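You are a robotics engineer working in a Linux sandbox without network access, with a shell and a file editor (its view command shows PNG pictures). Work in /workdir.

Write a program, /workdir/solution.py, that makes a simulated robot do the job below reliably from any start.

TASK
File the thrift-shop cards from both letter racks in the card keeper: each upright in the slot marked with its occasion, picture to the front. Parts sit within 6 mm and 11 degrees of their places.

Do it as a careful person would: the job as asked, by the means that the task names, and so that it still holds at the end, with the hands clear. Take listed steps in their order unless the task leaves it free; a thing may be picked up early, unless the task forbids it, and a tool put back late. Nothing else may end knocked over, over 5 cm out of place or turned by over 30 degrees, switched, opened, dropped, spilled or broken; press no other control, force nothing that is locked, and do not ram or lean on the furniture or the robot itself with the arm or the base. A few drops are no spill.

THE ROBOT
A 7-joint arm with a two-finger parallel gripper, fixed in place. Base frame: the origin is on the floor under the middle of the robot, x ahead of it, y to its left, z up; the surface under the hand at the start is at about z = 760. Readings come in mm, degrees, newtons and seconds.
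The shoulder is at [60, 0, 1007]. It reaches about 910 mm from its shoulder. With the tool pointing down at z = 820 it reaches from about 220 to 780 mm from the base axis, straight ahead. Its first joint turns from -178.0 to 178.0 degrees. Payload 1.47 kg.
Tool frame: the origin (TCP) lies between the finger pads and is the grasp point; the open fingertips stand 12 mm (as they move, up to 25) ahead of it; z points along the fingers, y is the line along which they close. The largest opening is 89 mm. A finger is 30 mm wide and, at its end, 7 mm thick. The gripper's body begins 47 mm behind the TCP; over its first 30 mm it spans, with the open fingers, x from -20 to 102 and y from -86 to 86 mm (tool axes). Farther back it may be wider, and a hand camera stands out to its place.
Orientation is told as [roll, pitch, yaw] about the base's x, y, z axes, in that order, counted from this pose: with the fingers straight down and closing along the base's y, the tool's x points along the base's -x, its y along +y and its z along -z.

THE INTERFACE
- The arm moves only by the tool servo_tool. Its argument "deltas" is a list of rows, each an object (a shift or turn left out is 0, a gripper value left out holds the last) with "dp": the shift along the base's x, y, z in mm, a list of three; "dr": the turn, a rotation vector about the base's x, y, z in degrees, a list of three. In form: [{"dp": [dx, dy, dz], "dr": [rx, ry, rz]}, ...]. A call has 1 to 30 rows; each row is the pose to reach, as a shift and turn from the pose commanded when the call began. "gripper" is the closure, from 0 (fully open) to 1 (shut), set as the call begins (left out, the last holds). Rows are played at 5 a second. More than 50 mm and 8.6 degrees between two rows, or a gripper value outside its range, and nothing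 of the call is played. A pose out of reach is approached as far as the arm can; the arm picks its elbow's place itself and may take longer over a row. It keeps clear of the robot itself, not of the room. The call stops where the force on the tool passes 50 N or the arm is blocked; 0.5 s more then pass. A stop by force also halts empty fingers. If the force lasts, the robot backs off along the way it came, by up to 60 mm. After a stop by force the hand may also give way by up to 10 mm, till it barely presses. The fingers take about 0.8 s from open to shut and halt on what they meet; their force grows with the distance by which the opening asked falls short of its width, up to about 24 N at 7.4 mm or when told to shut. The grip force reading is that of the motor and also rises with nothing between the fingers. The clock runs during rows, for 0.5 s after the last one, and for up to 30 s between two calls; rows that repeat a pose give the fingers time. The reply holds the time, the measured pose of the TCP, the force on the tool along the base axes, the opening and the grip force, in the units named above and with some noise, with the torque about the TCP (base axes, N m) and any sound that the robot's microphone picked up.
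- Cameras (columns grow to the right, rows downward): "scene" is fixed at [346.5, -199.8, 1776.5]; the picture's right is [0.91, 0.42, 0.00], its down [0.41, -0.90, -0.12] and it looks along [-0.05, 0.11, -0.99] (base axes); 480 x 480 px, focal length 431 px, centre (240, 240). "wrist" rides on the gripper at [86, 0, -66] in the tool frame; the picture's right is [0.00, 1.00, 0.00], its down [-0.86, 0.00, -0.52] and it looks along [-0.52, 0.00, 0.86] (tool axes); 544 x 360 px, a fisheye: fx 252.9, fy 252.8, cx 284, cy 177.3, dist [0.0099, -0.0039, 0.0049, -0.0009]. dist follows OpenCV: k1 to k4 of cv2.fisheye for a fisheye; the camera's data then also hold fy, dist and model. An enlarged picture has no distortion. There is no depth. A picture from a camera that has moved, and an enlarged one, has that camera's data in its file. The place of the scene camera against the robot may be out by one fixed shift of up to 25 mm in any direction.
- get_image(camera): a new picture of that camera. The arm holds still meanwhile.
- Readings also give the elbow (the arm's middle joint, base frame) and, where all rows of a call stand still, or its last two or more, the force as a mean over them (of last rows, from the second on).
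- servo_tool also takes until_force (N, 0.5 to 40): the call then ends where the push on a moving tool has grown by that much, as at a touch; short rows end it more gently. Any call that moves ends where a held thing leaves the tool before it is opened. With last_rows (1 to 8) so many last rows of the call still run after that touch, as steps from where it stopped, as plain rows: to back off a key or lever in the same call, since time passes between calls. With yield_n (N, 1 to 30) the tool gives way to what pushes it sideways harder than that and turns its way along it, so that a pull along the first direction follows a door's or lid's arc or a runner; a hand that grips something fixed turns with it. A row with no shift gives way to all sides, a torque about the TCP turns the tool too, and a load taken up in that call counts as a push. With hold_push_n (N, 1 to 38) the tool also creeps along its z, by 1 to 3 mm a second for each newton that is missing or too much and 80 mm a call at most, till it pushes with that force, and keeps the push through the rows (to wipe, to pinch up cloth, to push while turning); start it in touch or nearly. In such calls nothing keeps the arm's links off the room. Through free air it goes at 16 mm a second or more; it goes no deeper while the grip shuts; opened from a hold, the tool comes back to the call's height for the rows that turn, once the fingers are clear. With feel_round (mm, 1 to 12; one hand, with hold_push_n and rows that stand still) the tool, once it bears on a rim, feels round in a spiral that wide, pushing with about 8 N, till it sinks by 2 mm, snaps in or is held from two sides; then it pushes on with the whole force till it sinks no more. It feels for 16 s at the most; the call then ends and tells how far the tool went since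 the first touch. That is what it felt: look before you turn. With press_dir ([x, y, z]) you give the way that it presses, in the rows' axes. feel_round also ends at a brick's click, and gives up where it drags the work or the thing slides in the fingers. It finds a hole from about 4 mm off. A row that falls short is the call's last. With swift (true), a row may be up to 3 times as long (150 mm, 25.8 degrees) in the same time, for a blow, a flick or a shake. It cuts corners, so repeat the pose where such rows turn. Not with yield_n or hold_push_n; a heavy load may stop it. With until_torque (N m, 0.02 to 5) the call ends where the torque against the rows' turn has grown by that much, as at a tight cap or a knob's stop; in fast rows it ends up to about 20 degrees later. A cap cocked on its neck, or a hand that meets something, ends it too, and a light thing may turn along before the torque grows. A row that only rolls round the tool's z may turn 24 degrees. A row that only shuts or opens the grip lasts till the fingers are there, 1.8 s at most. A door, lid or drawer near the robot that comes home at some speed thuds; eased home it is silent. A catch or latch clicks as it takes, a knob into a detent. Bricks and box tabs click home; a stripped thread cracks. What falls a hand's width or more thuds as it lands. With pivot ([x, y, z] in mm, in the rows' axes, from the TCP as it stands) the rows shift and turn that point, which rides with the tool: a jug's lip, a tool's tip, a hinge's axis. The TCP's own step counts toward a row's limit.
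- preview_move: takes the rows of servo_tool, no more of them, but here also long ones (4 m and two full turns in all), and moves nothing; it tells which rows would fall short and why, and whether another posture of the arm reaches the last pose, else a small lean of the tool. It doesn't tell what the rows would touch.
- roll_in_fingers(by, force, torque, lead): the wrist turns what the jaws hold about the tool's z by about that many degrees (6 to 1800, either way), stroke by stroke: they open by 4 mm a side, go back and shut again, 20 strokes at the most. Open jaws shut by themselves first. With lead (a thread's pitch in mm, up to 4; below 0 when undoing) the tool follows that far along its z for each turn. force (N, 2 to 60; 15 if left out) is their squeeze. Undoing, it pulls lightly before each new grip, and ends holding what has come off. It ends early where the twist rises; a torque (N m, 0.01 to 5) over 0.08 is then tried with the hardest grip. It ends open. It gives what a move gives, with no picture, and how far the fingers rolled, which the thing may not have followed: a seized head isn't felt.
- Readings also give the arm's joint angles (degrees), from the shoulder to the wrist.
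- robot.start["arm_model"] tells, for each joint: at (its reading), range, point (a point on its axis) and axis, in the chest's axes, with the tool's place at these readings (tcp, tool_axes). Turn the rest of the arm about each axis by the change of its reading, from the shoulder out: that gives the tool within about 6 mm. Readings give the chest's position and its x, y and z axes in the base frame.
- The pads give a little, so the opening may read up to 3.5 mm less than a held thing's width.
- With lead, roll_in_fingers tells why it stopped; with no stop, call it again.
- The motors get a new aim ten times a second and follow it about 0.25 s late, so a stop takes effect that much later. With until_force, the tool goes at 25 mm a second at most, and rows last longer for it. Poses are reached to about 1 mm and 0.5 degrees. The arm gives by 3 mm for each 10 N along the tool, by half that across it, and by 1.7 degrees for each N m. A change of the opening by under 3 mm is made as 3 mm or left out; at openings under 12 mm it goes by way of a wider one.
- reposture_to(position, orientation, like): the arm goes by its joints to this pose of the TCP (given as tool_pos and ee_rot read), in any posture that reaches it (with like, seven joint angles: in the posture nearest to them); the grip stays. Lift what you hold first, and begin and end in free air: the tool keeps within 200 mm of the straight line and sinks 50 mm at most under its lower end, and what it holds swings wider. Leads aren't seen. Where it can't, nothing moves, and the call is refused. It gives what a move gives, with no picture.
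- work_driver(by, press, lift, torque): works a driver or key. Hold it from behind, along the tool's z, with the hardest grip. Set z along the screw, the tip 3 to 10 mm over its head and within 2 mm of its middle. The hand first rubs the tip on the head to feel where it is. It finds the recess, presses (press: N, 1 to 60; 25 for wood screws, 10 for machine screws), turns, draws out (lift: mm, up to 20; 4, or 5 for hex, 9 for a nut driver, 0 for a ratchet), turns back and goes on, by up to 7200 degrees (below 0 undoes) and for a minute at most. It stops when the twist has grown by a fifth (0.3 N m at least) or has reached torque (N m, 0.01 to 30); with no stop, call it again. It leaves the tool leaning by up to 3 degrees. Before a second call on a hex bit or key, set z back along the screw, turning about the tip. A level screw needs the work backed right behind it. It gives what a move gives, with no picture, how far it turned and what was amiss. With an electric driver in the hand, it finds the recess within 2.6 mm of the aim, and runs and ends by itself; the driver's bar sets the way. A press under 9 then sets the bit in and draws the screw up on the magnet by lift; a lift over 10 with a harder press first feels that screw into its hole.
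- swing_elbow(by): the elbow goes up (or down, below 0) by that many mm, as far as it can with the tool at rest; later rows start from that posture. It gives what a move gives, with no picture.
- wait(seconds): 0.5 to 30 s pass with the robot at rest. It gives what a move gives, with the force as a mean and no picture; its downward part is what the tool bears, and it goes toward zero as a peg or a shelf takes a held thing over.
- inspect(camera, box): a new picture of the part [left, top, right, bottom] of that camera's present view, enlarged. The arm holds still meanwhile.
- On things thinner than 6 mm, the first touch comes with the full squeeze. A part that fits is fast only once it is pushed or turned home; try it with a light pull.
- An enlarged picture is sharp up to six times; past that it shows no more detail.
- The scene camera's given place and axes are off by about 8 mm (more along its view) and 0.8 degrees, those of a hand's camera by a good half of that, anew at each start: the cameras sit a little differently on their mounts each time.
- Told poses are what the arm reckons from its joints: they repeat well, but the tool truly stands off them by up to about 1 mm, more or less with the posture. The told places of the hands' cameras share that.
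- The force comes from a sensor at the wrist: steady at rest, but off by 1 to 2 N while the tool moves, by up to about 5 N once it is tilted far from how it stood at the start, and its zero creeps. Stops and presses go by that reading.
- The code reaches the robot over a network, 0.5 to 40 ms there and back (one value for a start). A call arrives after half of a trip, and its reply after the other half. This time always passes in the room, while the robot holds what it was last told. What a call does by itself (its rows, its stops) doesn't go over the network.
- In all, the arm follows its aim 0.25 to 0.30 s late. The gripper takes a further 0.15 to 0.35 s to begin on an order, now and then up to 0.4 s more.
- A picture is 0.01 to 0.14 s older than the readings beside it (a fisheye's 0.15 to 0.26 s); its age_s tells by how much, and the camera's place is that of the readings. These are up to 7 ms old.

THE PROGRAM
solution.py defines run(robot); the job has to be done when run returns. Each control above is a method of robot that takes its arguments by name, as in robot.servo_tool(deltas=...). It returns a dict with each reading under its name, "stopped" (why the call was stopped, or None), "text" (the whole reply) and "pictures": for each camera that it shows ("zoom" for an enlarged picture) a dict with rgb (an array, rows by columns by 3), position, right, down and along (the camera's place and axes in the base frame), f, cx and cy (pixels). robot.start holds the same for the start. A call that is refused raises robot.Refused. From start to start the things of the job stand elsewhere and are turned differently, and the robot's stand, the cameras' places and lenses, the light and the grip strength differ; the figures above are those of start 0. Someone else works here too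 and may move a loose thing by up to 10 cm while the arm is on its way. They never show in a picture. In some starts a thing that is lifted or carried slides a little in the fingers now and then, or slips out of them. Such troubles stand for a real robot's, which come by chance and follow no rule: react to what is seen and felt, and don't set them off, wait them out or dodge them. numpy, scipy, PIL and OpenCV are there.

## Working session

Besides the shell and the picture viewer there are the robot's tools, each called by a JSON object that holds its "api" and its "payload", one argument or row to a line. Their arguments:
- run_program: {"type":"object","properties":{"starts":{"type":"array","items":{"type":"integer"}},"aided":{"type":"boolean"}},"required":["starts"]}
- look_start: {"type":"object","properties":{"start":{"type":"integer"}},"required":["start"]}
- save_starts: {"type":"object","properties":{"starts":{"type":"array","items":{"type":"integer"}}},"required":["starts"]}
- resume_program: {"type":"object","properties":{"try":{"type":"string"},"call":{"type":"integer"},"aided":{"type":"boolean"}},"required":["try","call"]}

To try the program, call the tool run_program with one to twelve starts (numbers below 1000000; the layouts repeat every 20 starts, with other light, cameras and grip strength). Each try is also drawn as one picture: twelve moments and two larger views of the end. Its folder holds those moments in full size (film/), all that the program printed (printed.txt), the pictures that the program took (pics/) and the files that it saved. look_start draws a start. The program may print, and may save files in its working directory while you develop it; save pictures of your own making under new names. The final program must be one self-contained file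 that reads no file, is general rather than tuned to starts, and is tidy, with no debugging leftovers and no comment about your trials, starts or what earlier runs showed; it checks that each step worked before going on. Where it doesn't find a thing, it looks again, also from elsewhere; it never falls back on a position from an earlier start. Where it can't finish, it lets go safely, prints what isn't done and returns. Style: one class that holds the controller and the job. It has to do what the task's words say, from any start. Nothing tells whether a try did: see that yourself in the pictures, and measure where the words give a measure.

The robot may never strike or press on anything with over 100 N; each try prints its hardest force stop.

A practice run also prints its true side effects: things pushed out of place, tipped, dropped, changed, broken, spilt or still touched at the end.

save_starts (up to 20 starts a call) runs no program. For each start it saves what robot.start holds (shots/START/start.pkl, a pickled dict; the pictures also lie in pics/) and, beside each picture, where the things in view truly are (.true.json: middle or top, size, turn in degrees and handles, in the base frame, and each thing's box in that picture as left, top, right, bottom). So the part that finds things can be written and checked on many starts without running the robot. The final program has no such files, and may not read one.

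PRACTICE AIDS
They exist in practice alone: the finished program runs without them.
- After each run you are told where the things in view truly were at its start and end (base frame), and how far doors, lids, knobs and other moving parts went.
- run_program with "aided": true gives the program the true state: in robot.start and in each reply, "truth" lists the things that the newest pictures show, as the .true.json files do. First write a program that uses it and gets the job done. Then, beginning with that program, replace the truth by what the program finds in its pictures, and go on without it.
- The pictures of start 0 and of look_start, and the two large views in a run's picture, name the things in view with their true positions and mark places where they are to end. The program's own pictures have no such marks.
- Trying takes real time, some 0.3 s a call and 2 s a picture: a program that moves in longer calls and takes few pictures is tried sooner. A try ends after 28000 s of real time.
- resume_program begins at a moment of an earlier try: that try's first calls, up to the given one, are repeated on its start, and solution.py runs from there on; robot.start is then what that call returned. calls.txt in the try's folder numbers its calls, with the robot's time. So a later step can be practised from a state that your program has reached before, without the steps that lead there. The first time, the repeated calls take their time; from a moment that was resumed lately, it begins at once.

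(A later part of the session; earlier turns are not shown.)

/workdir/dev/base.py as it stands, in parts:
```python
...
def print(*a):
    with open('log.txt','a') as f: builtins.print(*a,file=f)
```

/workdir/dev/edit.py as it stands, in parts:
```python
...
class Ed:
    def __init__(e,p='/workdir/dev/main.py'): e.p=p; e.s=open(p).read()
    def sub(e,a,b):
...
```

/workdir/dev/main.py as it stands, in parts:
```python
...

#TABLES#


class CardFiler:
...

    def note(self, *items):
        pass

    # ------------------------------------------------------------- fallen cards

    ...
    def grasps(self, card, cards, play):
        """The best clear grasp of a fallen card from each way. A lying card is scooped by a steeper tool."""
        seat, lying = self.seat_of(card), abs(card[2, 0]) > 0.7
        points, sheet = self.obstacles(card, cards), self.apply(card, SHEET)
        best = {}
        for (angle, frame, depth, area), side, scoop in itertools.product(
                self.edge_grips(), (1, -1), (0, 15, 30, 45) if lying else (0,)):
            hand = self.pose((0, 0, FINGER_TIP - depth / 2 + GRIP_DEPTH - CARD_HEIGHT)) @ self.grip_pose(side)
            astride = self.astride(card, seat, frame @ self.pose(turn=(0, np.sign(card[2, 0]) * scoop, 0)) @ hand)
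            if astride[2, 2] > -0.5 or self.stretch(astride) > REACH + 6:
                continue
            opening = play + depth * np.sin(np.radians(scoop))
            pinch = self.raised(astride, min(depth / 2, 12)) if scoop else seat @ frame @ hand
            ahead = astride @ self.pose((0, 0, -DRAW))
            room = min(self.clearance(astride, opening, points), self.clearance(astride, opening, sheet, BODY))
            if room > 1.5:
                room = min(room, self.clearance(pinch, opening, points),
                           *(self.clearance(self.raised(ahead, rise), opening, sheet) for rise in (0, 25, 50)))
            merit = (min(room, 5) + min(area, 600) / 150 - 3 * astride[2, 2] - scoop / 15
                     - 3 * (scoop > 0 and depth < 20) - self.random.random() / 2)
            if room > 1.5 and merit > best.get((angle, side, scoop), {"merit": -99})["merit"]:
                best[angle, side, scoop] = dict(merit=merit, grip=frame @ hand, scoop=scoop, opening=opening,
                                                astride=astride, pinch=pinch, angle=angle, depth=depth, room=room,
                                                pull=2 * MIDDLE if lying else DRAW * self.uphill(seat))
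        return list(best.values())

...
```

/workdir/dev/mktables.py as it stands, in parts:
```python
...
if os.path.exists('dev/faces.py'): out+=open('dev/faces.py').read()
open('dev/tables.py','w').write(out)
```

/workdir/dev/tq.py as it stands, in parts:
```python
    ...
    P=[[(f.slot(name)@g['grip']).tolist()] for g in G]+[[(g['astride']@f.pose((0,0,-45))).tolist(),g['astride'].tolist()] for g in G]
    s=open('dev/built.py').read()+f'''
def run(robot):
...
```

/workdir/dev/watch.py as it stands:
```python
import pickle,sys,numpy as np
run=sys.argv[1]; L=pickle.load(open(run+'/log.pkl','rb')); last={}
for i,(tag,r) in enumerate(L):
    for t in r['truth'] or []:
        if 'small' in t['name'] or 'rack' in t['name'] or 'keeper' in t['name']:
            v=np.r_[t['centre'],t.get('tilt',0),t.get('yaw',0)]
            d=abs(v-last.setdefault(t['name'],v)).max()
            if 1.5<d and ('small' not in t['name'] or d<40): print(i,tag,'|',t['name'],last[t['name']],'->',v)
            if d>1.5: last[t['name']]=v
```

```bash
cd /workdir; cat > dev/mk.sh <<'E'
#!/bin/bash
# mk.sh [final]
cd /workdir
python3 - "$1" <<'P'
import re,sys
s=open('dev/main.py').read().replace('#TABLES#\n',open('dev/tables.py').read())
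open('dev/built.py','w').write(s)
f=re.sub(r'^ *self\.note\(.*\n','',s,flags=re.M)
f=f.replace('''    def note(self, *items):
        pass

''','').replace('angle=angle, depth=depth, room=room,','angle=angle,')
assert 'note' not in f
open('dev/final.py','w').write(f)
for i,l in enumerate(f.split('\n')):
    if len(l)>120: print('long',i+1,len(l))
P
if [ "$1" = final ]; then cp dev/final.py solution.py; else cat dev/built.py dev/wrap.py > solution.py; fi
E
bash dev/mk.sh final; python3 -m pyflakes solution.py 2>&1 | head; python3 -c "import solution"; wc solution.py; cat dev/tables.py | cut -c1-130 | head -20
```

```text
long 1213 122
python3.13: No module named pyflakes
 1306  8383 74661 solution.py
# The ink of each label's word, row by row, one hexadecimal digit a cell.
LABEL_SIZE = (3, 30)
LABELS = {
    "christmas": "0989463898a68a864d3c2781e359800b225dabbdb593951b1fad96fa2870088b56498385858a1918a7796b58b2",
    "birthday": "0898474a8945e3a3496b7809a192900aaa685cac22d0c89b682c2bb26f20098777494832b0a34a6b7878771a00",
    "thank-you": "03b27172690b3656700647678480800190a6b2aa2caa6f6002d4827790a0018071758669295571009156838580",
    "get-well": "078774c427d30092c383d6294067000c3465d304b0007b9ab1f61a4068000787b5c413a0002e1971d629736b41",
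    "wedding": "084a856b945d6b3f6b3b3d6479978004dccd2ca26b0e4e0c5d3dbc9d447000f46d0b935d6b3f6c2b3b1b7897d0",
    "new baby": "09654b5283c2700c6915d1888592910aac5d607b9b500d7c2ba59ab53f40082a4b513b1c100c695a5988850a00",
    "easter": "0994206d405947339a42d641a85a200bb412b4a11687206a02f630b98a2009942873853859506802d541a52b30",
    "halloween": "291a1e5560b059a487a77b3b64c4602e7c5da670c19567aecb6c2d64ff80181a86b7a3c66aa469685b3a647770",
    "valentine": "1a191c71b02b43c293d6487745a62008973bb2c02d42dbc0b2498bc7b71002f28695d53c4373c0a2387396a620",
    "good luck": "19656793968598406519094884a6503825a378a1c66560651b0a7611ef10196967939685983058396848849370",
    "new home": "1d395b373c4800b184a6b3e18988201ebe5d23cbc800d7d5e1b7f7cb99101a3d4b30d2b400b184b6a59a688820",
    "other": "009748815e625b01d44d431c74a30000d305c01e306e45f45e420e88a100009748701d305b01d44d431c41b200",
}
# The light and dark of each card's title, likewise.
TITLE_SIZE = (4, 40)
TITLES = {
    "christmas": "13d9ac67677777643d45ea699c689c998769585018ac8eae9e4e5ee55e87dfab7ccdb8eccaecad70"
```

```bash
cd /workdir; for r in 022_start55 022_start62 022_start69; do echo == $r; grep -n -A12 "STRAIGHTEN" runs/$r/log.txt | grep -E "STRAIGHTEN|lean|FILED" | head -20; done; python3 dev/watch.py runs/022_start55 | cut -c1-200 | head -60
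```

```text
== 022_start55
== 022_start62
132:  STRAIGHTEN 587.4
136-    lean [-5.3]
137-  FILED thank-you True [-2.68  0.53] 3 [768.0, 895.0] bias None
215:  STRAIGHTEN 822.9
219-    lean [4.9]
220-  FILED good luck True [ 2.68 -0.53] 2 [768.0, 895.0] bias None
224-    lean [1.1]
225-  FILED birthday True [ 0.45 -0.88] 0 [768.0, 895.0] bias None
== 022_start69
19:  STRAIGHTEN 81.6
23-    lean [3.32]
24-  FILED wedding True [2.  0.5] 1 [768.0, 895.0] bias None
103:  STRAIGHTEN 499.5
107-    lean [4.4]
108-  FILED get-well True [2.  1.5] 2 [768.0, 895.0] bias None
124:  STRAIGHTEN 568.4
128-    lean [-5.1]
129-  FILED halloween True [-3.  -0.5] 2 [768.0, 895.0] bias None
322:  STRAIGHTEN 1213.2
326-    lean [5.7]
327-  FILED valentine True [ 3.  -1.5] 2 [768.0, 895.0] bias None
331-    lean [3.6]
332-  FILED good luck True [ 2.  -0.5] 2 [768.0, 895.0] bias None
20 look_at_card wedding | small halloween card [303. 268. 829.   6. -74.] -> [295. 266. 829.   2. -74.]
20 look_at_card wedding | small thank-you card [332. 276. 835.   6. -74.] -> [318. 272. 835.   9. -74.]
21 look_at_card wedding | small new home card [361. 285. 841.   6. -74.] -> [347. 281. 841.   9. -74.]
22 look_at_card wedding | small new baby card [419. 301. 853.   6. -74.] -> [411. 299. 853.   2. -74.]
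22 look_at_card wedding | small valentine card [447. 309. 859.   6. -74.] -> [434. 306. 859.   9. -74.]
23 look_at_card wedding | small good luck card [ 395. -248.  835.    6.  -87.] -> [ 376. -249.  835.    9.  -88.]
23 look_at_card wedding | small birthday card [ 425. -247.  841.    6.  -87.] -> [ 420. -248.  841.    6.  -88.]
23 look_at_card wedding | small easter card [ 455. -245.  847.    6.  -87.] -> [ 450. -247.  847.    6.  -88.]
23 look_at_card wedding | small get-well card [ 485. -244.  853.    6.  -87.] -> [ 480. -246.  853.    6.  -88.]
23 look_at_card wedding | short letter rack [ 419. -247.  786.    0.  -87.] -> [ 414. -248.  786.    0.  -88.]
29 look_at_card wedding | small new baby card [411. 299. 853.   2. -74.] -> [419. 301. 853.   6. -74.]
29 look_at_card wedding | small valentine card [434. 306. 859.   9. -74.] -> [447. 309. 859.   6. -74.]
35 look_at_card wedding | small new home card [347. 281. 841.   9. -74.] -> [361. 285. 841.   6. -74.]
```

{"api": "run_program", "payload": {
  "starts": [100,101,102,103,104,105,106,107,108,109]
}}

```text
start 100: the program ran to its end; ended at 1278 s after 827 calls; force stops 0; side effects: none; picture: runs/023_start100/film.png
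truly, at the start (base frame, mm): small halloween card middle [396.0, 145.0, 829.0], turned -98.0 degrees; small thank-you card middle [426.0, 141.0, 835.0], turned -98.0 degrees; small new home card middle [456.0, 136.0, 841.0], turned -98.0 degrees; small christmas card middle [485.0, 132.0, 847.0], turned -98.0 degrees; small new baby card middle [515.0, 128.0, 853.0], turned -98.0 degrees; small valentine card middle [545.0, 124.0, 859.0], turned -98.0 degrees; small wedding card middle [367.0, -406.0, 829.0], turned -81.0 degrees; small good luck card middle [397.0, -401.0, 835.0], turned -81.0 degrees; small birthday card middle [426.0, -397.0, 841.0], turned -81.0 degrees; small easter card middle [456.0, -392.0, 847.0], turned -81.0 degrees; small get-well card middle [486.0, -388.0, 853.0], turned -81.0 degrees; card keeper middle [480.0, -140.0, 776.0], turned -90.0 degrees; short letter rack middle [421.0, -398.0, 786.0], turned -81.0 degrees; long letter rack middle [465.0, 135.0, 789.0], turned -98.0 degrees; front leaf of the bethlehem card middle [762.0, -289.0, 772.0], turned to -0.0 degrees (shut 0.0, open 180.0); front leaf of the gold-bordered star card middle [785.0, -232.0, 768.0], turned to -0.0 degrees (shut 0.0, open 180.0)
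truly, at the end (base frame, mm): small halloween card middle [436.0, -193.0, 831.0], turned -90.0 degrees; small thank-you card middle [467.0, -88.0, 831.0], turned -90.0 degrees; small new home card middle [527.0, -193.0, 831.0], turned -90.0 degrees; small christmas card middle [407.0, -88.0, 831.0], turned -90.0 degrees; small new baby card middle [557.0, -89.0, 831.0], turned -90.0 degrees; small valentine card middle [467.0, -193.0, 831.0], turned -90.0 degrees; small wedding card middle [526.0, -87.0, 831.0], turned -90.0 degrees; small good luck card middle [497.0, -192.0, 831.0], turned -90.0 degrees; small birthday card middle [437.0, -86.0, 831.0], turned -90.0 degrees; small easter card middle [407.0, -191.0, 831.0], turned -90.0 degrees; small get-well card middle [497.0, -88.0, 831.0], turned -90.0 degrees; card keeper middle [480.0, -140.0, 776.0], turned -90.0 degrees; long letter rack middle [465.0, 135.0, 789.0], turned -98.0 degrees; white coffee mug middle [772.0, 45.0, 820.0], turned -83.0 degrees; short letter rack middle [420.0, -398.0, 786.0], turned -81.0 degrees; red coaster middle [775.0, 64.0, 762.0], turned -90.0 degrees
truly, parts that move: front leaf of the bethlehem card turns from 0 (shut) to 180 (open) degrees: -0 at the start, -0 to -0 on the way, -0 at the end; front leaf of the gold-bordered star card turns from 0 (shut) to 180 (open) degrees: -0 at the start, -0 to -0 on the way, -0 at the end; front leaf of the navy silent night card turns from 0 (shut) to 180 (open) degrees: -0 at the start, -0 to -0 on the way, -0 at the end; journal cover turns from 0 (shut) to 192 (open) degrees: -0 at the start, -0 to -0 on the way, -0 at the end; front leaf of the blue best-wishes card turns from 0 (shut) to 180 (open) degrees: -0 at the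 start, -0 to -0 on the way, -0 at the end; flap of the kraft envelope turns from 0 (shut) to 180 (open) degrees: -0 at the start, -0 to -0 on the way, -0 at the end; front leaf of the blue holy night card turns from 0 (shut) to 180 (open) degrees: 0.1 at the start, 0.1 to 0.1 on the way, 0.1 at the end; third journal page turns from 0 (shut) to 178 (open) degrees: -0 at the start, -0 to -0 on the way, -0 at the end
Not filed: easter, good luck

start 101: the program ran to its end; ended at 965 s after 642 calls; force stops 0; side effects: none; picture: runs/023_start101/film.png
truly, at the start (base frame, mm): small halloween card middle [377.0, 229.0, 829.0], turned -96.0 degrees; small thank-you card middle [407.0, 225.0, 835.0], turned -96.0 degrees; small new home card middle [437.0, 222.0, 841.0], turned -96.0 degrees; small christmas card middle [467.0, 218.0, 847.0], turned -96.0 degrees; small new baby card middle [497.0, 215.0, 853.0], turned -96.0 degrees; small valentine card middle [527.0, 212.0, 859.0], turned -96.0 degrees; small wedding card middle [387.0, -303.0, 829.0], turned -88.0 degrees; small good luck card middle [417.0, -302.0, 835.0], turned -88.0 degrees; small birthday card middle [447.0, -301.0, 841.0], turned -88.0 degrees; small easter card middle [477.0, -300.0, 847.0], turned -88.0 degrees; small get-well card middle [507.0, -299.0, 853.0], turned -88.0 degrees; long letter rack middle [446.0, 221.0, 789.0], turned -96.0 degrees; card keeper middle [480.0, -40.0, 776.0], turned -90.0 degrees
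truly, at the end (base frame, mm): small halloween card middle [437.0, -93.0, 831.0], turned -90.0 degrees; small thank-you card middle [467.0, 12.0, 831.0], turned -90.0 degrees; small new home card middle [527.0, -93.0, 831.0], turned -90.0 degrees; small christmas card middle [407.0, 12.0, 831.0], turned -90.0 degrees; small new baby card middle [557.0, 13.0, 831.0], turned -90.0 degrees; small valentine card middle [467.0, -93.0, 831.0], turned -90.0 degrees; small wedding card middle [527.0, 12.0, 831.0], turned -90.0 degrees; small good luck card middle [497.0, -92.0, 831.0], turned -90.0 degrees; small birthday card middle [437.0, 13.0, 831.0], turned -90.0 degrees; small easter card middle [407.0, -93.0, 831.0], turned -90.0 degrees; small get-well card middle [497.0, 13.0, 831.0], turned -90.0 degrees; card keeper middle [480.0, -40.0, 776.0], turned -90.0 degrees; long letter rack middle [446.0, 221.0, 789.0], turned -96.0 degrees; white coffee mug middle [772.0, 145.0, 820.0], turned -83.0 degrees; short letter rack middle [441.0, -301.0, 786.0], turned -88.0 degrees; red coaster middle [775.0, 164.0, 762.0], turned -90.0 degrees
truly, parts that move: front leaf of the gold-bordered star card turns from 0 (shut) to 180 (open) degrees: -0 at the start, -0 to -0 on the way, -0 at the end; front leaf of the bethlehem card turns from 0 (shut) to 180 (open) degrees: -0 at the start, -0 to -0 on the way, -0 at the end; front leaf of the navy silent night card turns from 0 (shut) to 180 (open) degrees: -0 at the start, -0 to -0 on the way, -0 at the end; journal cover turns from 0 (shut) to 192 (open) degrees: -0 at the start, -0 to -0 on the way, -0 at the end; front leaf of the blue best-wishes card turns from 0 (shut) to 180 (open) degrees: -0 at the start, -0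 to -0 on the way, -0 at the end; front leaf of the birthday card turns from 0 (shut) to 180 (open) degrees: -0 at the start, -0 to -0 on the way, -0 at the end; front leaf of the misty landscape card turns from 0 (shut) to 180 (open) degrees: -0 at the start, -0 to -0 on the way, -0 at the end; flap of the cream envelope turns from 0 (shut) to 180 (open) degrees: 0.3 at the start, 0.3 to 0.3 on the way, 0.3 at the end
Not filed: easter, good luck, new home

start 102: the program ran to its end; ended at 711 s after 475 calls; force stops 0; side effects: none; picture: runs/023_start102/film.png
truly, at the start (base frame, mm): small halloween card middle [201.0, 593.0, 829.0], turned -56.0 degrees; small thank-you card middle [226.0, 610.0, 835.0], turned -56.0 degrees; small new home card middle [251.0, 627.0, 841.0], turned -56.0 degrees; small christmas card middle [276.0, 644.0, 847.0], turned -56.0 degrees; small new baby card middle [301.0, 660.0, 853.0], turned -56.0 degrees; small valentine card middle [326.0, 677.0, 859.0], turned -56.0 degrees; small wedding card middle [548.0, 179.0, 829.0], turned -35.0 degrees; small good luck card middle [565.0, 204.0, 835.0], turned -35.0 degrees; small birthday card middle [583.0, 228.0, 841.0], turned -35.0 degrees; small easter card middle [600.0, 253.0, 847.0], turned -35.0 degrees; small get-well card middle [617.0, 277.0, 853.0], turned -35.0 degrees; short letter rack middle [579.0, 224.0, 786.0], turned -35.0 degrees
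truly, at the end (base frame, mm): small halloween card middle [444.0, 387.0, 831.0], turned -45.0 degrees; small thank-you card middle [392.0, 481.0, 831.0], turned -45.0 degrees; small new home card middle [509.0, 449.0, 831.0], turned -45.0 degrees; small christmas card middle [346.0, 436.0, 831.0], turned -45.0 degrees; small new baby card middle [452.0, 542.0, 831.0], turned -45.0 degrees; small valentine card middle [469.0, 405.0, 831.0], turned -45.0 degrees; small wedding card middle [434.0, 524.0, 831.0], turned -45.0 degrees; small good luck card middle [487.0, 428.0, 831.0], turned -45.0 degrees; small birthday card middle [370.0, 459.0, 831.0], turned -45.0 degrees; small easter card middle [424.0, 363.0, 831.0], turned -45.0 degrees; small get-well card middle [413.0, 501.0, 831.0], turned -45.0 degrees; card keeper middle [438.0, 453.0, 776.0], turned -45.0 degrees; short letter rack middle [579.0, 224.0, 786.0], turned -35.0 degrees; long letter rack middle [259.0, 632.0, 789.0], turned -56.0 degrees; front leaf of the bethlehem card middle [743.0, 547.0, 772.0], turned to -0.0 degrees (shut 0.0, open 180.0); front leaf of the gold-bordered star card middle [719.0, 604.0, 768.0], turned to -0.0 degrees (shut 0.0, open 180.0)
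truly, parts that move: front leaf of the bethlehem card turns from 0 (shut) to 180 (open) degrees: -0 at the start, -0 to -0 on the way, -0 at the end; front leaf of the gold-bordered star card turns from 0 (shut) to 180 (open) degrees: -0 at the start, -0 to -0 on the way, -0 at the end; journal cover turns from 0 (shut) to 192 (open) degrees: -0 at the start, -0 to -0 on the way, -0 at the end; front leaf of the blue best-wishes card turns from 0 (shut) to 180 (open) degrees: -0 at the start, -0 to -0 on the way, -0 at the end; third journal page turns from 0 (shut) to 178 (open) degrees: -0 at the start, -0 to -0 on the way, -0 at the end; front leaf of the navy silent night card turns from 0 (shut) to 180 (open) degrees: -0 at the start, -0 to -0 on the way, -0 at the end; flap of the cream envelope turns from 0 (shut) to 180 (open) degrees: 0.3 at the start, 0.3 to 0.3 on the way, 0.3 at the end
All cards are filed.

start 103: the program ran to its end; ended at 634 s after 401 calls; force stops 0; side effects: none; picture: runs/023_start103/film.png
truly, at the start (base frame, mm): small halloween card middle [353.0, 269.0, 829.0], turned -77.0 degrees; small thank-you card middle [383.0, 276.0, 835.0], turned -77.0 degrees; small new home card middle [412.0, 283.0, 841.0], turned -77.0 degrees; small christmas card middle [441.0, 290.0, 847.0], turned -77.0 degrees; small new baby card middle [470.0, 296.0, 853.0], turned -77.0 degrees; small valentine card middle [500.0, 303.0, 859.0], turned -77.0 degrees; small wedding card middle [355.0, -256.0, 829.0], turned -97.0 degrees; small good luck card middle [385.0, -260.0, 835.0], turned -97.0 degrees; small birthday card middle [415.0, -263.0, 841.0], turned -97.0 degrees; small easter card middle [444.0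, -267.0, 847.0], turned -97.0 degrees; small get-well card middle [474.0, -271.0, 853.0], turned -97.0 degrees; card keeper middle [480.0, 10.0, 776.0], turned -90.0 degrees; short letter rack middle [409.0, -263.0, 786.0], turned -97.0 degrees
truly, at the end (base frame, mm): small halloween card middle [437.0, -43.0, 831.0], turned -90.0 degrees; small thank-you card middle [467.0, 62.0, 831.0], turned -90.0 degrees; small new home card middle [527.0, -43.0, 831.0], turned -90.0 degrees; small christmas card middle [407.0, 62.0, 831.0], turned -90.0 degrees; small new baby card middle [557.0, 62.0, 831.0], turned -90.0 degrees; small valentine card middle [467.0, -43.0, 831.0], turned -90.0 degrees; small wedding card middle [527.0, 63.0, 831.0], turned -90.0 degrees; small good luck card middle [497.0, -43.0, 831.0], turned -90.0 degrees; small birthday card middle [437.0, 62.0, 831.0], turned -90.0 degrees; small easter card middle [407.0, -43.0, 831.0], turned -90.0 degrees; small get-well card middle [497.0, 64.0, 831.0], turned -90.0 degrees; card keeper middle [480.0, 10.0, 776.0], turned -90.0 degrees; short letter rack middle [409.0, -263.0, 786.0], turned -97.0 degrees; front leaf of the bethlehem card middle [762.0, -139.0, 772.0], turned to -0.0 degrees (shut 0.0, open 180.0); front leaf of the gold-bordered star card middle [785.0, -82.0, 768.0], turned to -0.0 degrees (shut 0.0, open 180.0); front leaf of the navy silent night card middle [803.0, -83.0, 769.0], turned to -0.0 degrees (shut 0.0, open 180.0)
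truly, parts that move: front leaf of the bethlehem card turns from 0 (shut) to 180 (open) degrees: -0 at the start, -0 to -0 on the way, -0 at the end; front leaf of the gold-bordered star card turns from 0 (shut) to 180 (open) degrees: -0 at the start, -0 to -0 on the way, -0 at the end; front leaf of the navy silent night card turns from 0 (shut) to 180 (open) degrees: -0 at the start, -0 to -0 on the way, -0 at the end; journal cover turns from 0 (shut) to 192 (open) degrees: -0 at the start, -0 to -0 on the way, -0 at the end; front leaf of the blue best-wishes card turns from 0 (shut) to 180 (open) degrees: -0 at the start, -0 to -0 on the way, -0 at the end; third journal page turns from 0 (shut) to 178 (open) degrees: -0 at the start, -0 to -0 on the way, -0 at the end
All cards are filed.

start 104: the program ran to its end; ended at 868 s after 576 calls; force stops 0; side effects: none; picture: runs/023_start104/film.png
truly, at the start (base frame, mm): small halloween card middle [356.0, 308.0, 829.0], turned -87.0 degrees; small thank-you card middle [386.0, 309.0, 835.0], turned -87.0 degrees; small new home card middle [416.0, 311.0, 841.0], turned -87.0 degrees; small christmas card middle [446.0, 312.0, 847.0], turned -87.0 degrees; small new baby card middle [476.0, 314.0, 853.0], turned -87.0 degrees; small valentine card middle [506.0, 315.0, 859.0], turned -87.0 degrees; small wedding card middle [376.0, -209.0, 829.0], turned -85.0 degrees; small good luck card middle [406.0, -206.0, 835.0], turned -85.0 degrees; small birthday card middle [436.0, -203.0, 841.0], turned -85.0 degrees; small easter card middle [466.0, -201.0, 847.0], turned -85.0 degrees; small get-well card middle [496.0, -198.0, 853.0], turned -85.0 degrees; short letter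 rack middle [430.0, -204.0, 786.0], turned -85.0 degrees; card keeper middle [480.0, 60.0, 776.0], turned -90.0 degrees; journal cover middle [632.0, -385.0, 799.0], turned to -0.0 degrees (shut 0.0, open 192.0); brown junk journal middle [638.0, -392.0, 779.0], turned -102.0 degrees
truly, at the end (base frame, mm): small halloween card middle [436.0, 7.0, 831.0], turned -90.0 degrees; small thank-you card middle [467.0, 112.0, 831.0], turned -90.0 degrees; small new home card middle [526.0, 7.0, 831.0], turned -90.0 degrees; small christmas card middle [406.0, 113.0, 831.0], turned -90.0 degrees; small new baby card middle [556.0, 112.0, 831.0], turned -90.0 degrees; small valentine card middle [467.0, 8.0, 831.0], turned -90.0 degrees; small wedding card middle [527.0, 113.0, 831.0], turned -90.0 degrees; small good luck card middle [497.0, 7.0, 831.0], turned -90.0 degrees; small birthday card middle [437.0, 113.0, 831.0], turned -90.0 degrees; small easter card middle [406.0, 7.0, 831.0], turned -90.0 degrees; small get-well card middle [498.0, 113.0, 831.0], turned -90.0 degrees; card keeper middle [480.0, 60.0, 776.0], turned -90.0 degrees; short letter rack middle [430.0, -204.0, 786.0], turned -85.0 degrees; front leaf of the bethlehem card middle [762.0, -89.0, 772.0], turned to -0.0 degrees (shut 0.0, open 180.0); long letter rack middle [425.0, 311.0, 789.0], turned -87.0 degrees; front leaf of the gold-bordered star card middle [785.0, -32.0, 768.0], turned to -0.0 degrees (shut 0.0, open 180.0)
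truly, parts that move: journal cover turns from 0 (shut) to 192 (open) degrees: -0 at the start, -0 to -0 on the way, -0 at the end; front leaf of the gold-bordered star card turns from 0 (shut) to 180 (open) degrees: -0 at the start, -0 to -0 on the way, -0 at the end; front leaf of the bethlehem card turns from 0 (shut) to 180 (open) degrees: -0 at the start, -0 to -0 on the way, -0 at the end; front leaf of the navy silent night card turns from 0 (shut) to 180 (open) degrees: -0 at the start, -0 to -0 on the way, -0 at the end; front leaf of the blue best-wishes card turns from 0 (shut) to 180 (open) degrees: -0 at the start, -0 to -0 on the way, -0 at the end
Not filed: thank-you

start 105: the program ran to its end; ended at 976 s after 658 calls; force stops 0; side effects: none; picture: runs/023_start105/film.png
truly, at the start (base frame, mm): small halloween card middle [355.0, 212.0, 829.0], turned -94.0 degrees; small thank-you card middle [385.0, 210.0, 835.0], turned -94.0 degrees; small new home card middle [415.0, 209.0, 841.0], turned -94.0 degrees; small christmas card middle [445.0, 207.0, 847.0], turned -94.0 degrees; small new baby card middle [475.0, 205.0, 853.0], turned -94.0 degrees; small valentine card middle [505.0, 203.0, 859.0], turned -94.0 degrees; small wedding card middle [354.0, -302.0, 829.0], turned -94.0 degrees; small good luck card middle [383.0, -304.0, 835.0], turned -94.0 degrees; small birthday card middle [413.0, -306.0, 841.0], turned -94.0 degrees; small easter card middle [443.0, -308.0, 847.0], turned -94.0 degrees; small get-well card middle [473.0, -310.0, 853.0], turned -94.0 degrees; short letter rack middle [408.0, -306.0, 786.0], turned -94.0 degrees; card keeper middle [430.0, -40.0, 776.0], turned -90.0 degrees
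truly, at the end (base frame, mm): small halloween card middle [387.0, -92.0, 831.0], turned -90.0 degrees; small thank-you card middle [417.0, 13.0, 831.0], turned -90.0 degrees; small new home card middle [477.0, -92.0, 831.0], turned -90.0 degrees; small christmas card middle [357.0, 13.0, 831.0], turned -90.0 degrees; small new baby card middle [507.0, 12.0, 831.0], turned -90.0 degrees; small valentine card middle [417.0, -92.0, 831.0], turned -90.0 degrees; small wedding card middle [478.0, 12.0, 831.0], turned -90.0 degrees; small good luck card middle [447.0, -92.0, 831.0], turned -90.0 degrees; small birthday card middle [387.0, 13.0, 831.0], turned -90.0 degrees; small easter card middle [357.0, -92.0, 831.0], turned -90.0 degrees; small get-well card middle [447.0, 13.0, 831.0], turned -90.0 degrees; card keeper middle [430.0, -40.0, 776.0], turned -90.0 degrees; long letter rack middle [424.0, 208.0, 789.0], turned -94.0 degrees; white coffee mug middle [722.0, 145.0, 820.0], turned -83.0 degrees; short letter rack middle [407.0, -306.0, 786.0], turned -94.0 degrees; red coaster middle [725.0, 164.0, 762.0], turned -90.0 degrees
truly, parts that move: front leaf of the gold-bordered star card turns from 0 (shut) to 180 (open) degrees: -0 at the start, -0 to -0 on the way, -0 at the end; front leaf of the bethlehem card turns from 0 (shut) to 180 (open) degrees: -0 at the start, -0 to -0 on the way, -0 at the end; front leaf of the navy silent night card turns from 0 (shut) to 180 (open) degrees: -0 at the start, -0 to -0 on the way, -0 at the end; journal cover turns from 0 (shut) to 192 (open) degrees: -0 at the start, -0 to -0 on the way, -0 at the end; front leaf of the blue best-wishes card turns from 0 (shut) to 180 (open) degrees: -0 at the start, -0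 to -0 on the way, -0 at the end; front leaf of the birthday card turns from 0 (shut) to 180 (open) degrees: -0 at the start, -0 to -0 on the way, -0 at the end; front leaf of the misty landscape card turns from 0 (shut) to 180 (open) degrees: -0 at the start, -0 to -0 on the way, -0 at the end; flap of the cream envelope turns from 0 (shut) to 180 (open) degrees: 0.3 at the start, 0.3 to 0.3 on the way, 0.3 at the end
Not filed: easter, good luck, new home

start 106: the program ran to its end; ended at 776 s after 520 calls; force stops 0; side effects: none; picture: runs/023_start106/film.png
truly, at the start (base frame, mm): small halloween card middle [406.0, 187.0, 829.0], turned -98.0 degrees; small thank-you card middle [436.0, 182.0, 835.0], turned -98.0 degrees; small new home card middle [466.0, 178.0, 841.0], turned -98.0 degrees; small christmas card middle [495.0, 174.0, 847.0], turned -98.0 degrees; small new baby card middle [525.0, 170.0, 853.0], turned -98.0 degrees; small valentine card middle [555.0, 165.0, 859.0], turned -98.0 degrees; small wedding card middle [371.0, -364.0, 829.0], turned -90.0 degrees; small good luck card middle [401.0, -364.0, 835.0], turned -90.0 degrees; small birthday card middle [431.0, -364.0, 841.0], turned -90.0 degrees; small easter card middle [461.0, -364.0, 847.0], turned -90.0 degrees; small get-well card middle [491.0, -363.0, 853.0], turned -90.0 degrees; card keeper middle [480.0, -90.0, 776.0], turned -90.0 degrees; long letter rack middle [475.0, 177.0, 789.0], turned -98.0 degrees; white coffee mug middle [772.0, 95.0, 820.0], turned -83.0 degrees; red coaster middle [775.0, 114.0, 762.0], turned -90.0 degrees; short letter rack middle [425.0, -364.0, 786.0], turned -90.0 degrees
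truly, at the end (base frame, mm): small halloween card middle [437.0, -142.0, 831.0], turned -90.0 degrees; small thank-you card middle [467.0, -38.0, 831.0], turned -90.0 degrees; small new home card middle [528.0, -142.0, 831.0], turned -90.0 degrees; small christmas card middle [408.0, -38.0, 831.0], turned -90.0 degrees; small new baby card middle [557.0, -37.0, 831.0], turned -90.0 degrees; small valentine card middle [468.0, -142.0, 831.0], turned -90.0 degrees; small wedding card middle [528.0, -38.0, 831.0], turned -90.0 degrees; small good luck card middle [498.0, -143.0, 831.0], turned -90.0 degrees; small birthday card middle [437.0, -37.0, 831.0], turned -90.0 degrees; small easter card middle [407.0, -143.0, 831.0], turned -90.0 degrees; small get-well card middle [497.0, -37.0, 831.0], turned -90.0 degrees; card keeper middle [480.0, -90.0, 776.0], turned -90.0 degrees; long letter rack middle [475.0, 177.0, 789.0], turned -98.0 degrees; white coffee mug middle [772.0, 95.0, 820.0], turned -83.0 degrees; short letter rack middle [425.0, -364.0, 786.0], turned -90.0 degrees; red coaster middle [775.0, 114.0, 762.0], turned -90.0 degrees
truly, parts that move: front leaf of the bethlehem card turns from 0 (shut) to 180 (open) degrees: -0 at the start, -0 to -0 on the way, -0 at the end; front leaf of the gold-bordered star card turns from 0 (shut) to 180 (open) degrees: -0 at the start, -0 to -0 on the way, -0 at the end; front leaf of the navy silent night card turns from 0 (shut) to 180 (open) degrees: -0 at the start, -0 to -0 on the way, -0 at the end; journal cover turns from 0 (shut) to 192 (open) degrees: -0 at the start, -0 to -0 on the way, -0 at the end; front leaf of the blue best-wishes card turns from 0 (shut) to 180 (open) degrees: -0 at the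 start, -0 to -0 on the way, -0 at the end; third journal page turns from 0 (shut) to 178 (open) degrees: -0 at the start, -0 to -0 on the way, -0 at the end; front leaf of the blue holy night card turns from 0 (shut) to 180 (open) degrees: 0.1 at the start, 0.1 to 0.1 on the way, 0.1 at the end
Not filed: new home

start 107: the program ran to its end; ended at 828 s after 583 calls; force stops 0; side effects: none; picture: runs/023_start107/film.png
truly, at the start (base frame, mm): small halloween card middle [89.0, 482.0, 829.0], turned -45.0 degrees; small thank-you card middle [110.0, 504.0, 835.0], turned -45.0 degrees; small new home card middle [132.0, 525.0, 841.0], turned -45.0 degrees; small christmas card middle [153.0, 546.0, 847.0], turned -45.0 degrees; small new baby card middle [174.0, 568.0, 853.0], turned -45.0 degrees; small valentine card middle [195.0, 589.0, 859.0], turned -45.0 degrees; small wedding card middle [485.0, 135.0, 829.0], turned -45.0 degrees; small good luck card middle [507.0, 156.0, 835.0], turned -45.0 degrees; small birthday card middle [528.0, 177.0, 841.0], turned -45.0 degrees; small easter card middle [549.0, 198.0, 847.0], turned -45.0 degrees; small get-well card middle [570.0, 219.0, 853.0], turned -45.0 degrees; card keeper middle [368.0, 382.0, 776.0], turned -45.0 degrees; short letter rack middle [524.0, 173.0, 786.0], turned -45.0 degrees; long letter rack middle [138.0, 532.0, 789.0], turned -45.0 degrees; front leaf of the bethlehem card middle [673.0, 476.0, 772.0], turned to -0.0 degrees (shut 0.0, open 180.0)
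truly, at the end (base frame, mm): small halloween card middle [374.0, 315.0, 831.0], turned -45.0 degrees; small thank-you card middle [321.0, 411.0, 831.0], turned -45.0 degrees; small new home card middle [439.0, 378.0, 831.0], turned -45.0 degrees; small christmas card middle [279.0, 368.0, 831.0], turned -45.0 degrees; small new baby card middle [385.0, 473.0, 831.0], turned -45.0 degrees; small valentine card middle [396.0, 335.0, 831.0], turned -45.0 degrees; small wedding card middle [363.0, 453.0, 831.0], turned -45.0 degrees; small good luck card middle [417.0, 357.0, 831.0], turned -45.0 degrees; small birthday card middle [300.0, 389.0, 831.0], turned -45.0 degrees; small easter card middle [353.0, 293.0, 831.0], turned -45.0 degrees; small get-well card middle [342.0, 431.0, 831.0], turned -45.0 degrees; card keeper middle [368.0, 382.0, 776.0], turned -45.0 degrees; short letter rack middle [524.0, 173.0, 786.0], turned -45.0 degrees; front leaf of the bethlehem card middle [673.0, 476.0, 772.0], turned to -0.0 degrees (shut 0.0, open 180.0); front leaf of the gold-bordered star card middle [648.0, 533.0, 768.0], turned to -0.0 degrees (shut 0.0, open 180.0); long letter rack middle [138.0, 532.0, 789.0], turned -45.0 degrees
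truly, parts that move: front leaf of the bethlehem card turns from 0 (shut) to 180 (open) degrees: -0 at the start, -0 to -0 on the way, -0 at the end; front leaf of the gold-bordered star card turns from 0 (shut) to 180 (open) degrees: -0 at the start, -0 to -0 on the way, -0 at the end; front leaf of the navy silent night card turns from 0 (shut) to 180 (open) degrees: -0 at the start, -0 to -0 on the way, -0 at the end; journal cover turns from 0 (shut) to 192 (open) degrees: -0 at the start, -0 to -0 on the way, -0 at the end; front leaf of the blue best-wishes card turns from 0 (shut) to 180 (open) degrees: -0 at the start, -0 to -0 on the way, -0 at the end
Not filed: thank-you, get-well

start 108: the program ran to its end; ended at 639 s after 405 calls; force stops 0; side effects: none; picture: runs/023_start108/film.png
truly, at the start (base frame, mm): small halloween card middle [361.0, 280.0, 829.0], turned -100.0 degrees; small thank-you card middle [390.0, 275.0, 835.0], turned -100.0 degrees; small new home card middle [420.0, 270.0, 841.0], turned -100.0 degrees; small christmas card middle [449.0, 265.0, 847.0], turned -100.0 degrees; small new baby card middle [479.0, 259.0, 853.0], turned -100.0 degrees; small valentine card middle [508.0, 254.0, 859.0], turned -100.0 degrees; small wedding card middle [399.0, -259.0, 829.0], turned -88.0 degrees; small good luck card middle [429.0, -258.0, 835.0], turned -88.0 degrees; small birthday card middle [459.0, -257.0, 841.0], turned -88.0 degrees; small easter card middle [489.0, -256.0, 847.0], turned -88.0 degrees; small get-well card middle [519.0, -255.0, 853.0], turned -88.0 degrees; long letter rack middle [429.0, 268.0, 789.0], turned -100.0 degrees; card keeper middle [480.0, 10.0, 776.0],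 turned -90.0 degrees
truly, at the end (base frame, mm): small halloween card middle [437.0, -42.0, 831.0], turned -89.0 degrees; small thank-you card middle [468.0, 63.0, 831.0], turned -90.0 degrees; small new home card middle [527.0, -41.0, 831.0], turned -90.0 degrees; small christmas card middle [407.0, 62.0, 831.0], turned -90.0 degrees; small new baby card middle [557.0, 63.0, 831.0], turned -90.0 degrees; small valentine card middle [467.0, -42.0, 831.0], turned -90.0 degrees; small wedding card middle [527.0, 62.0, 831.0], turned -90.0 degrees; small good luck card middle [497.0, -43.0, 831.0], turned -90.0 degrees; small birthday card middle [437.0, 61.0, 831.0], turned -90.0 degrees; small easter card middle [408.0, -44.0, 831.0], turned -90.0 degrees; small get-well card middle [497.0, 62.0, 831.0], turned -90.0 degrees; card keeper middle [480.0, 10.0, 776.0], turned -90.0 degrees; short letter rack middle [454.0, -257.0, 786.0], turned -88.0 degrees; front leaf of the bethlehem card middle [762.0, -139.0, 772.0], turned to -0.0 degrees (shut 0.0, open 180.0); long letter rack middle [429.0, 268.0, 789.0], turned -100.0 degrees; front leaf of the gold-bordered star card middle [785.0, -82.0, 768.0], turned to -0.0 degrees (shut 0.0, open 180.0)
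truly, parts that move: front leaf of the gold-bordered star card turns from 0 (shut) to 180 (open) degrees: -0 at the start, -0 to -0 on the way, -0 at the end; front leaf of the bethlehem card turns from 0 (shut) to 180 (open) degrees: -0 at the start, -0 to -0 on the way, -0 at the end; front leaf of the navy silent night card turns from 0 (shut) to 180 (open) degrees: -0 at the start, -0 to -0 on the way, -0 at the end; journal cover turns from 0 (shut) to 192 (open) degrees: -0 at the start, -0 to -0 on the way, -0 at the end; front leaf of the blue best-wishes card turns from 0 (shut) to 180 (open) degrees: -0 at the start, -0 to -0 on the way, -0 at the end
All cards are filed.

start 109: the program ran to its end; ended at 860 s after 636 calls; force stops 0; side effects: none; picture: runs/023_start109/film.png
truly, at the start (base frame, mm): small halloween card middle [368.0, 314.0, 829.0], turned -62.0 degrees; small thank-you card middle [394.0, 328.0, 835.0], turned -62.0 degrees; small new home card middle [421.0, 343.0, 841.0], turned -62.0 degrees; small christmas card middle [447.0, 357.0, 847.0], turned -62.0 degrees; small new baby card middle [474.0, 371.0, 853.0], turned -62.0 degrees; small valentine card middle [500.0, 385.0, 859.0], turned -62.0 degrees; small wedding card middle [363.0, -207.0, 829.0], turned -82.0 degrees; small good luck card middle [393.0, -203.0, 835.0], turned -82.0 degrees; small birthday card middle [423.0, -199.0, 841.0], turned -82.0 degrees; small easter card middle [452.0, -195.0, 847.0], turned -82.0 degrees; small get-well card middle [482.0, -191.0, 853.0], turned -82.0 degrees; long letter rack middle [429.0, 347.0, 789.0], turned -62.0 degrees
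truly, at the end (base frame, mm): small halloween card middle [438.0, 8.0, 831.0], turned -90.0 degrees; small thank-you card middle [464.0, 112.0, 831.0], turned -89.0 degrees; small new home card middle [527.0, 7.0, 831.0], turned -90.0 degrees; small christmas card middle [407.0, 113.0, 831.0], turned -90.0 degrees; small new baby card middle [556.0, 113.0, 831.0], turned -90.0 degrees; small valentine card middle [460.0, 7.0, 831.0], turned -90.0 degrees; small wedding card middle [527.0, 113.0, 831.0], turned -90.0 degrees; small good luck card middle [497.0, 8.0, 831.0], turned -90.0 degrees; small birthday card middle [437.0, 113.0, 831.0], turned -90.0 degrees; small easter card middle [406.0, 8.0, 831.0], turned -90.0 degrees; small get-well card middle [496.0, 113.0, 831.0], turned -90.0 degrees; card keeper middle [480.0, 60.0, 776.0], turned -90.0 degrees; short letter rack middle [416.0, -200.0, 786.0], turned -82.0 degrees; front leaf of the bethlehem card middle [762.0, -89.0, 772.0], turned to -0.0 degrees (shut 0.0, open 180.0); front leaf of the gold-bordered star card middle [785.0, -32.0, 768.0], turned to -0.0 degrees (shut 0.0, open 180.0); front leaf of the navy silent night card middle [803.0, -32.0, 769.0], turned to -0.0 degrees (shut 0.0, open 180.0)
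truly, parts that move: front leaf of the bethlehem card turns from 0 (shut) to 180 (open) degrees: -0 at the start, -0 to -0 on the way, -0 at the end; front leaf of the gold-bordered star card turns from 0 (shut) to 180 (open) degrees: -0 at the start, -0 to -0 on the way, -0 at the end; journal cover turns from 0 (shut) to 192 (open) degrees: -0 at the start, -0 to -0 on the way, -0 at the end; front leaf of the blue best-wishes card turns from 0 (shut) to 180 (open) degrees: -0 at the start, -0 to -0 on the way, -0 at the end; front leaf of the navy silent night card turns from 0 (shut) to 180 (open) degrees: -0 at the start, -0 to -0 on the way, -0 at the end
All cards are filed.
```

```bash
cd /workdir; bash dev/mk.sh; ls runs/023_start101; ls runs/023_start101/pics | wc -l; ls runs/023_start101/pics | tail -5; head -5 runs/023_start101/calls.txt
```

```text
long 1213 122
calls.txt
film
film.png
pics
printed.txt
solution.py
456
691_zoom.png
693_zoom.json
693_zoom.png
696_zoom.json
696_zoom.png
1 1.4 s servo_tool
2 8.7 s servo_tool
3 8.7 s inspect
4 10.6 s servo_tool
5 10.6 s inspect
```

{"api": "run_program", "payload": {
  "starts": [101,104,107]
}}

```text
start 101: the program ran to its end; ended at 989 s after 671 calls; force stops 0; side effects: none; picture: runs/024_start101/film.png
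truly, at the start (base frame, mm): small halloween card middle [377.0, 229.0, 829.0], turned -96.0 degrees; small thank-you card middle [407.0, 225.0, 835.0], turned -96.0 degrees; small new home card middle [437.0, 222.0, 841.0], turned -96.0 degrees; small christmas card middle [467.0, 218.0, 847.0], turned -96.0 degrees; small new baby card middle [497.0, 215.0, 853.0], turned -96.0 degrees; small valentine card middle [527.0, 212.0, 859.0], turned -96.0 degrees; small wedding card middle [387.0, -303.0, 829.0], turned -88.0 degrees; small good luck card middle [417.0, -302.0, 835.0], turned -88.0 degrees; small birthday card middle [447.0, -301.0, 841.0], turned -88.0 degrees; small easter card middle [477.0, -300.0, 847.0], turned -88.0 degrees; small get-well card middle [507.0, -299.0, 853.0], turned -88.0 degrees; long letter rack middle [446.0, 221.0, 789.0], turned -96.0 degrees; card keeper middle [480.0, -40.0, 776.0], turned -90.0 degrees
truly, at the end (base frame, mm): small halloween card middle [437.0, -92.0, 831.0], turned -90.0 degrees; small thank-you card middle [467.0, 12.0, 831.0], turned -90.0 degrees; small new home card middle [527.0, -93.0, 831.0], turned -90.0 degrees; small christmas card middle [407.0, 13.0, 831.0], turned -90.0 degrees; small new baby card middle [557.0, 12.0, 831.0], turned -90.0 degrees; small valentine card middle [467.0, -93.0, 831.0], turned -90.0 degrees; small wedding card middle [527.0, 12.0, 831.0], turned -90.0 degrees; small good luck card middle [497.0, -92.0, 831.0], turned -90.0 degrees; small birthday card middle [437.0, 12.0, 831.0], turned -90.0 degrees; small easter card middle [407.0, -92.0, 831.0], turned -90.0 degrees; small get-well card middle [497.0, 13.0, 831.0], turned -90.0 degrees; card keeper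 middle [480.0, -40.0, 776.0], turned -90.0 degrees; long letter rack middle [446.0, 221.0, 789.0], turned -96.0 degrees; white coffee mug middle [772.0, 145.0, 820.0], turned -83.0 degrees; short letter rack middle [441.0, -301.0, 786.0], turned -88.0 degrees; red coaster middle [775.0, 164.0, 762.0], turned -90.0 degrees
truly, parts that move: front leaf of the gold-bordered star card turns from 0 (shut) to 180 (open) degrees: -0 at the start, -0 to -0 on the way, -0 at the end; front leaf of the bethlehem card turns from 0 (shut) to 180 (open) degrees: -0 at the start, -0 to -0 on the way, -0 at the end; front leaf of the navy silent night card turns from 0 (shut) to 180 (open) degrees: -0 at the start, -0 to -0 on the way, -0 at the end; journal cover turns from 0 (shut) to 192 (open) degrees: -0 at the start, -0 to -0 on the way, -0 at the end; front leaf of the blue best-wishes card turns from 0 (shut) to 180 (open) degrees: -0 at the start, -0 to -0 on the way, -0 at the end; front leaf of the birthday card turns from 0 (shut) to 180 (open) degrees: -0 at the start, -0 to -0 on the way, -0 at the end; front leaf of the misty landscape card turns from 0 (shut) to 180 (open) degrees: -0 at the start, -0 to -0 on the way, -0 at the end; flap of the cream envelope turns from 0 (shut) to 180 (open) degrees: 0.3 at the start, 0.3 to 0.3 on the way, 0.3 at the end
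Not filed: easter, good luck, new home

start 104: the program ran to its end; ended at 838 s after 613 calls; force stops 0; side effects: none; picture: runs/024_start104/film.png
truly, at the start (base frame, mm): small halloween card middle [356.0, 308.0, 829.0], turned -87.0 degrees; small thank-you card middle [386.0, 309.0, 835.0], turned -87.0 degrees; small new home card middle [416.0, 311.0, 841.0], turned -87.0 degrees; small christmas card middle [446.0, 312.0, 847.0], turned -87.0 degrees; small new baby card middle [476.0, 314.0, 853.0], turned -87.0 degrees; small valentine card middle [506.0, 315.0, 859.0], turned -87.0 degrees; small wedding card middle [376.0, -209.0, 829.0], turned -85.0 degrees; small good luck card middle [406.0, -206.0, 835.0], turned -85.0 degrees; small birthday card middle [436.0, -203.0, 841.0], turned -85.0 degrees; small easter card middle [466.0, -201.0, 847.0], turned -85.0 degrees; small get-well card middle [496.0, -198.0, 853.0], turned -85.0 degrees; short letter rack middle [430.0, -204.0, 786.0], turned -85.0 degrees; card keeper middle [480.0, 60.0, 776.0], turned -90.0 degrees; journal cover middle [632.0, -385.0, 799.0], turned to -0.0 degrees (shut 0.0, open 192.0); brown junk journal middle [638.0, -392.0, 779.0], turned -102.0 degrees
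truly, at the end (base frame, mm): small halloween card middle [437.0, 7.0, 831.0], turned -90.0 degrees; small thank-you card middle [467.0, 112.0, 831.0], turned -90.0 degrees; small new home card middle [528.0, 8.0, 831.0], turned -90.0 degrees; small christmas card middle [406.0, 113.0, 831.0], turned -90.0 degrees; small new baby card middle [557.0, 112.0, 831.0], turned -90.0 degrees; small valentine card middle [467.0, 8.0, 831.0], turned -90.0 degrees; small wedding card middle [526.0, 112.0, 831.0], turned -90.0 degrees; small good luck card middle [496.0, 7.0, 831.0], turned -90.0 degrees; small birthday card middle [437.0, 112.0, 831.0], turned -90.0 degrees; small easter card middle [406.0, 8.0, 831.0], turned -90.0 degrees; small get-well card middle [497.0, 112.0, 831.0], turned -90.0 degrees; card keeper middle [480.0, 60.0, 776.0], turned -90.0 degrees; short letter rack middle [430.0, -204.0, 786.0], turned -85.0 degrees; front leaf of the bethlehem card middle [762.0, -89.0, 772.0], turned to -0.0 degrees (shut 0.0, open 180.0); long letter rack middle [425.0, 311.0, 789.0], turned -87.0 degrees; front leaf of the gold-bordered star card middle [785.0, -32.0, 768.0], turned to -0.0 degrees (shut 0.0, open 180.0)
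truly, parts that move: journal cover turns from 0 (shut) to 192 (open) degrees: -0 at the start, -0 to -0 on the way, -0 at the end; front leaf of the gold-bordered star card turns from 0 (shut) to 180 (open) degrees: -0 at the start, -0 to -0 on the way, -0 at the end; front leaf of the bethlehem card turns from 0 (shut) to 180 (open) degrees: -0 at the start, -0 to -0 on the way, -0 at the end; front leaf of the navy silent night card turns from 0 (shut) to 180 (open) degrees: -0 at the start, -0 to -0 on the way, -0 at the end; front leaf of the blue best-wishes card turns from 0 (shut) to 180 (open) degrees: -0 at the start, -0 to -0 on the way, -0 at the end
All cards are filed.

start 107: the program ran to its end; ended at 646 s after 417 calls; force stops 0; side effects: none; picture: runs/024_start107/film.png
truly, at the start (base frame, mm): small halloween card middle [89.0, 482.0, 829.0], turned -45.0 degrees; small thank-you card middle [110.0, 504.0, 835.0], turned -45.0 degrees; small new home card middle [132.0, 525.0, 841.0], turned -45.0 degrees; small christmas card middle [153.0, 546.0, 847.0], turned -45.0 degrees; small new baby card middle [174.0, 568.0, 853.0], turned -45.0 degrees; small valentine card middle [195.0, 589.0, 859.0], turned -45.0 degrees; small wedding card middle [485.0, 135.0, 829.0], turned -45.0 degrees; small good luck card middle [507.0, 156.0, 835.0], turned -45.0 degrees; small birthday card middle [528.0, 177.0, 841.0], turned -45.0 degrees; small easter card middle [549.0, 198.0, 847.0], turned -45.0 degrees; small get-well card middle [570.0, 219.0, 853.0], turned -45.0 degrees; card keeper middle [368.0, 382.0, 776.0], turned -45.0 degrees; short letter rack middle [524.0, 173.0, 786.0], turned -45.0 degrees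; long letter rack middle [138.0, 532.0, 789.0], turned -45.0 degrees; front leaf of the bethlehem card middle [673.0, 476.0, 772.0], turned to -0.0 degrees (shut 0.0, open 180.0)
truly, at the end (base frame, mm): small halloween card middle [374.0, 315.0, 831.0], turned -45.0 degrees; small thank-you card middle [322.0, 409.0, 831.0], turned -45.0 degrees; small new home card middle [438.0, 379.0, 831.0], turned -45.0 degrees; small christmas card middle [278.0, 368.0, 831.0], turned -45.0 degrees; small new baby card middle [385.0, 474.0, 831.0], turned -45.0 degrees; small valentine card middle [395.0, 335.0, 831.0], turned -45.0 degrees; small wedding card middle [363.0, 453.0, 831.0], turned -45.0 degrees; small good luck card middle [417.0, 357.0, 831.0], turned -45.0 degrees; small birthday card middle [300.0, 389.0, 831.0], turned -45.0 degrees; small easter card middle [353.0, 293.0, 831.0], turned -45.0 degrees; small get-well card middle [341.0, 431.0, 831.0], turned -45.0 degrees; card keeper middle [368.0, 382.0, 776.0], turned -45.0 degrees; short letter rack middle [524.0, 173.0, 786.0], turned -45.0 degrees; front leaf of the bethlehem card middle [673.0, 476.0, 772.0], turned to -0.0 degrees (shut 0.0, open 180.0); front leaf of the gold-bordered star card middle [648.0, 533.0, 768.0], turned to -0.0 degrees (shut 0.0, open 180.0); long letter rack middle [138.0, 532.0, 789.0], turned -45.0 degrees
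truly, parts that move: front leaf of the bethlehem card turns from 0 (shut) to 180 (open) degrees: -0 at the start, -0 to -0 on the way, -0 at the end; front leaf of the gold-bordered star card turns from 0 (shut) to 180 (open) degrees: -0 at the start, -0 to -0 on the way, -0 at the end; front leaf of the navy silent night card turns from 0 (shut) to 180 (open) degrees: -0 at the start, -0 to -0 on the way, -0 at the end; journal cover turns from 0 (shut) to 192 (open) degrees: -0 at the start, -0 to -0 on the way, -0 at the end; front leaf of the blue best-wishes card turns from 0 (shut) to 180 (open) degrees: -0 at the start, -0 to -0 on the way, -0 at the end
All cards are filed.
```

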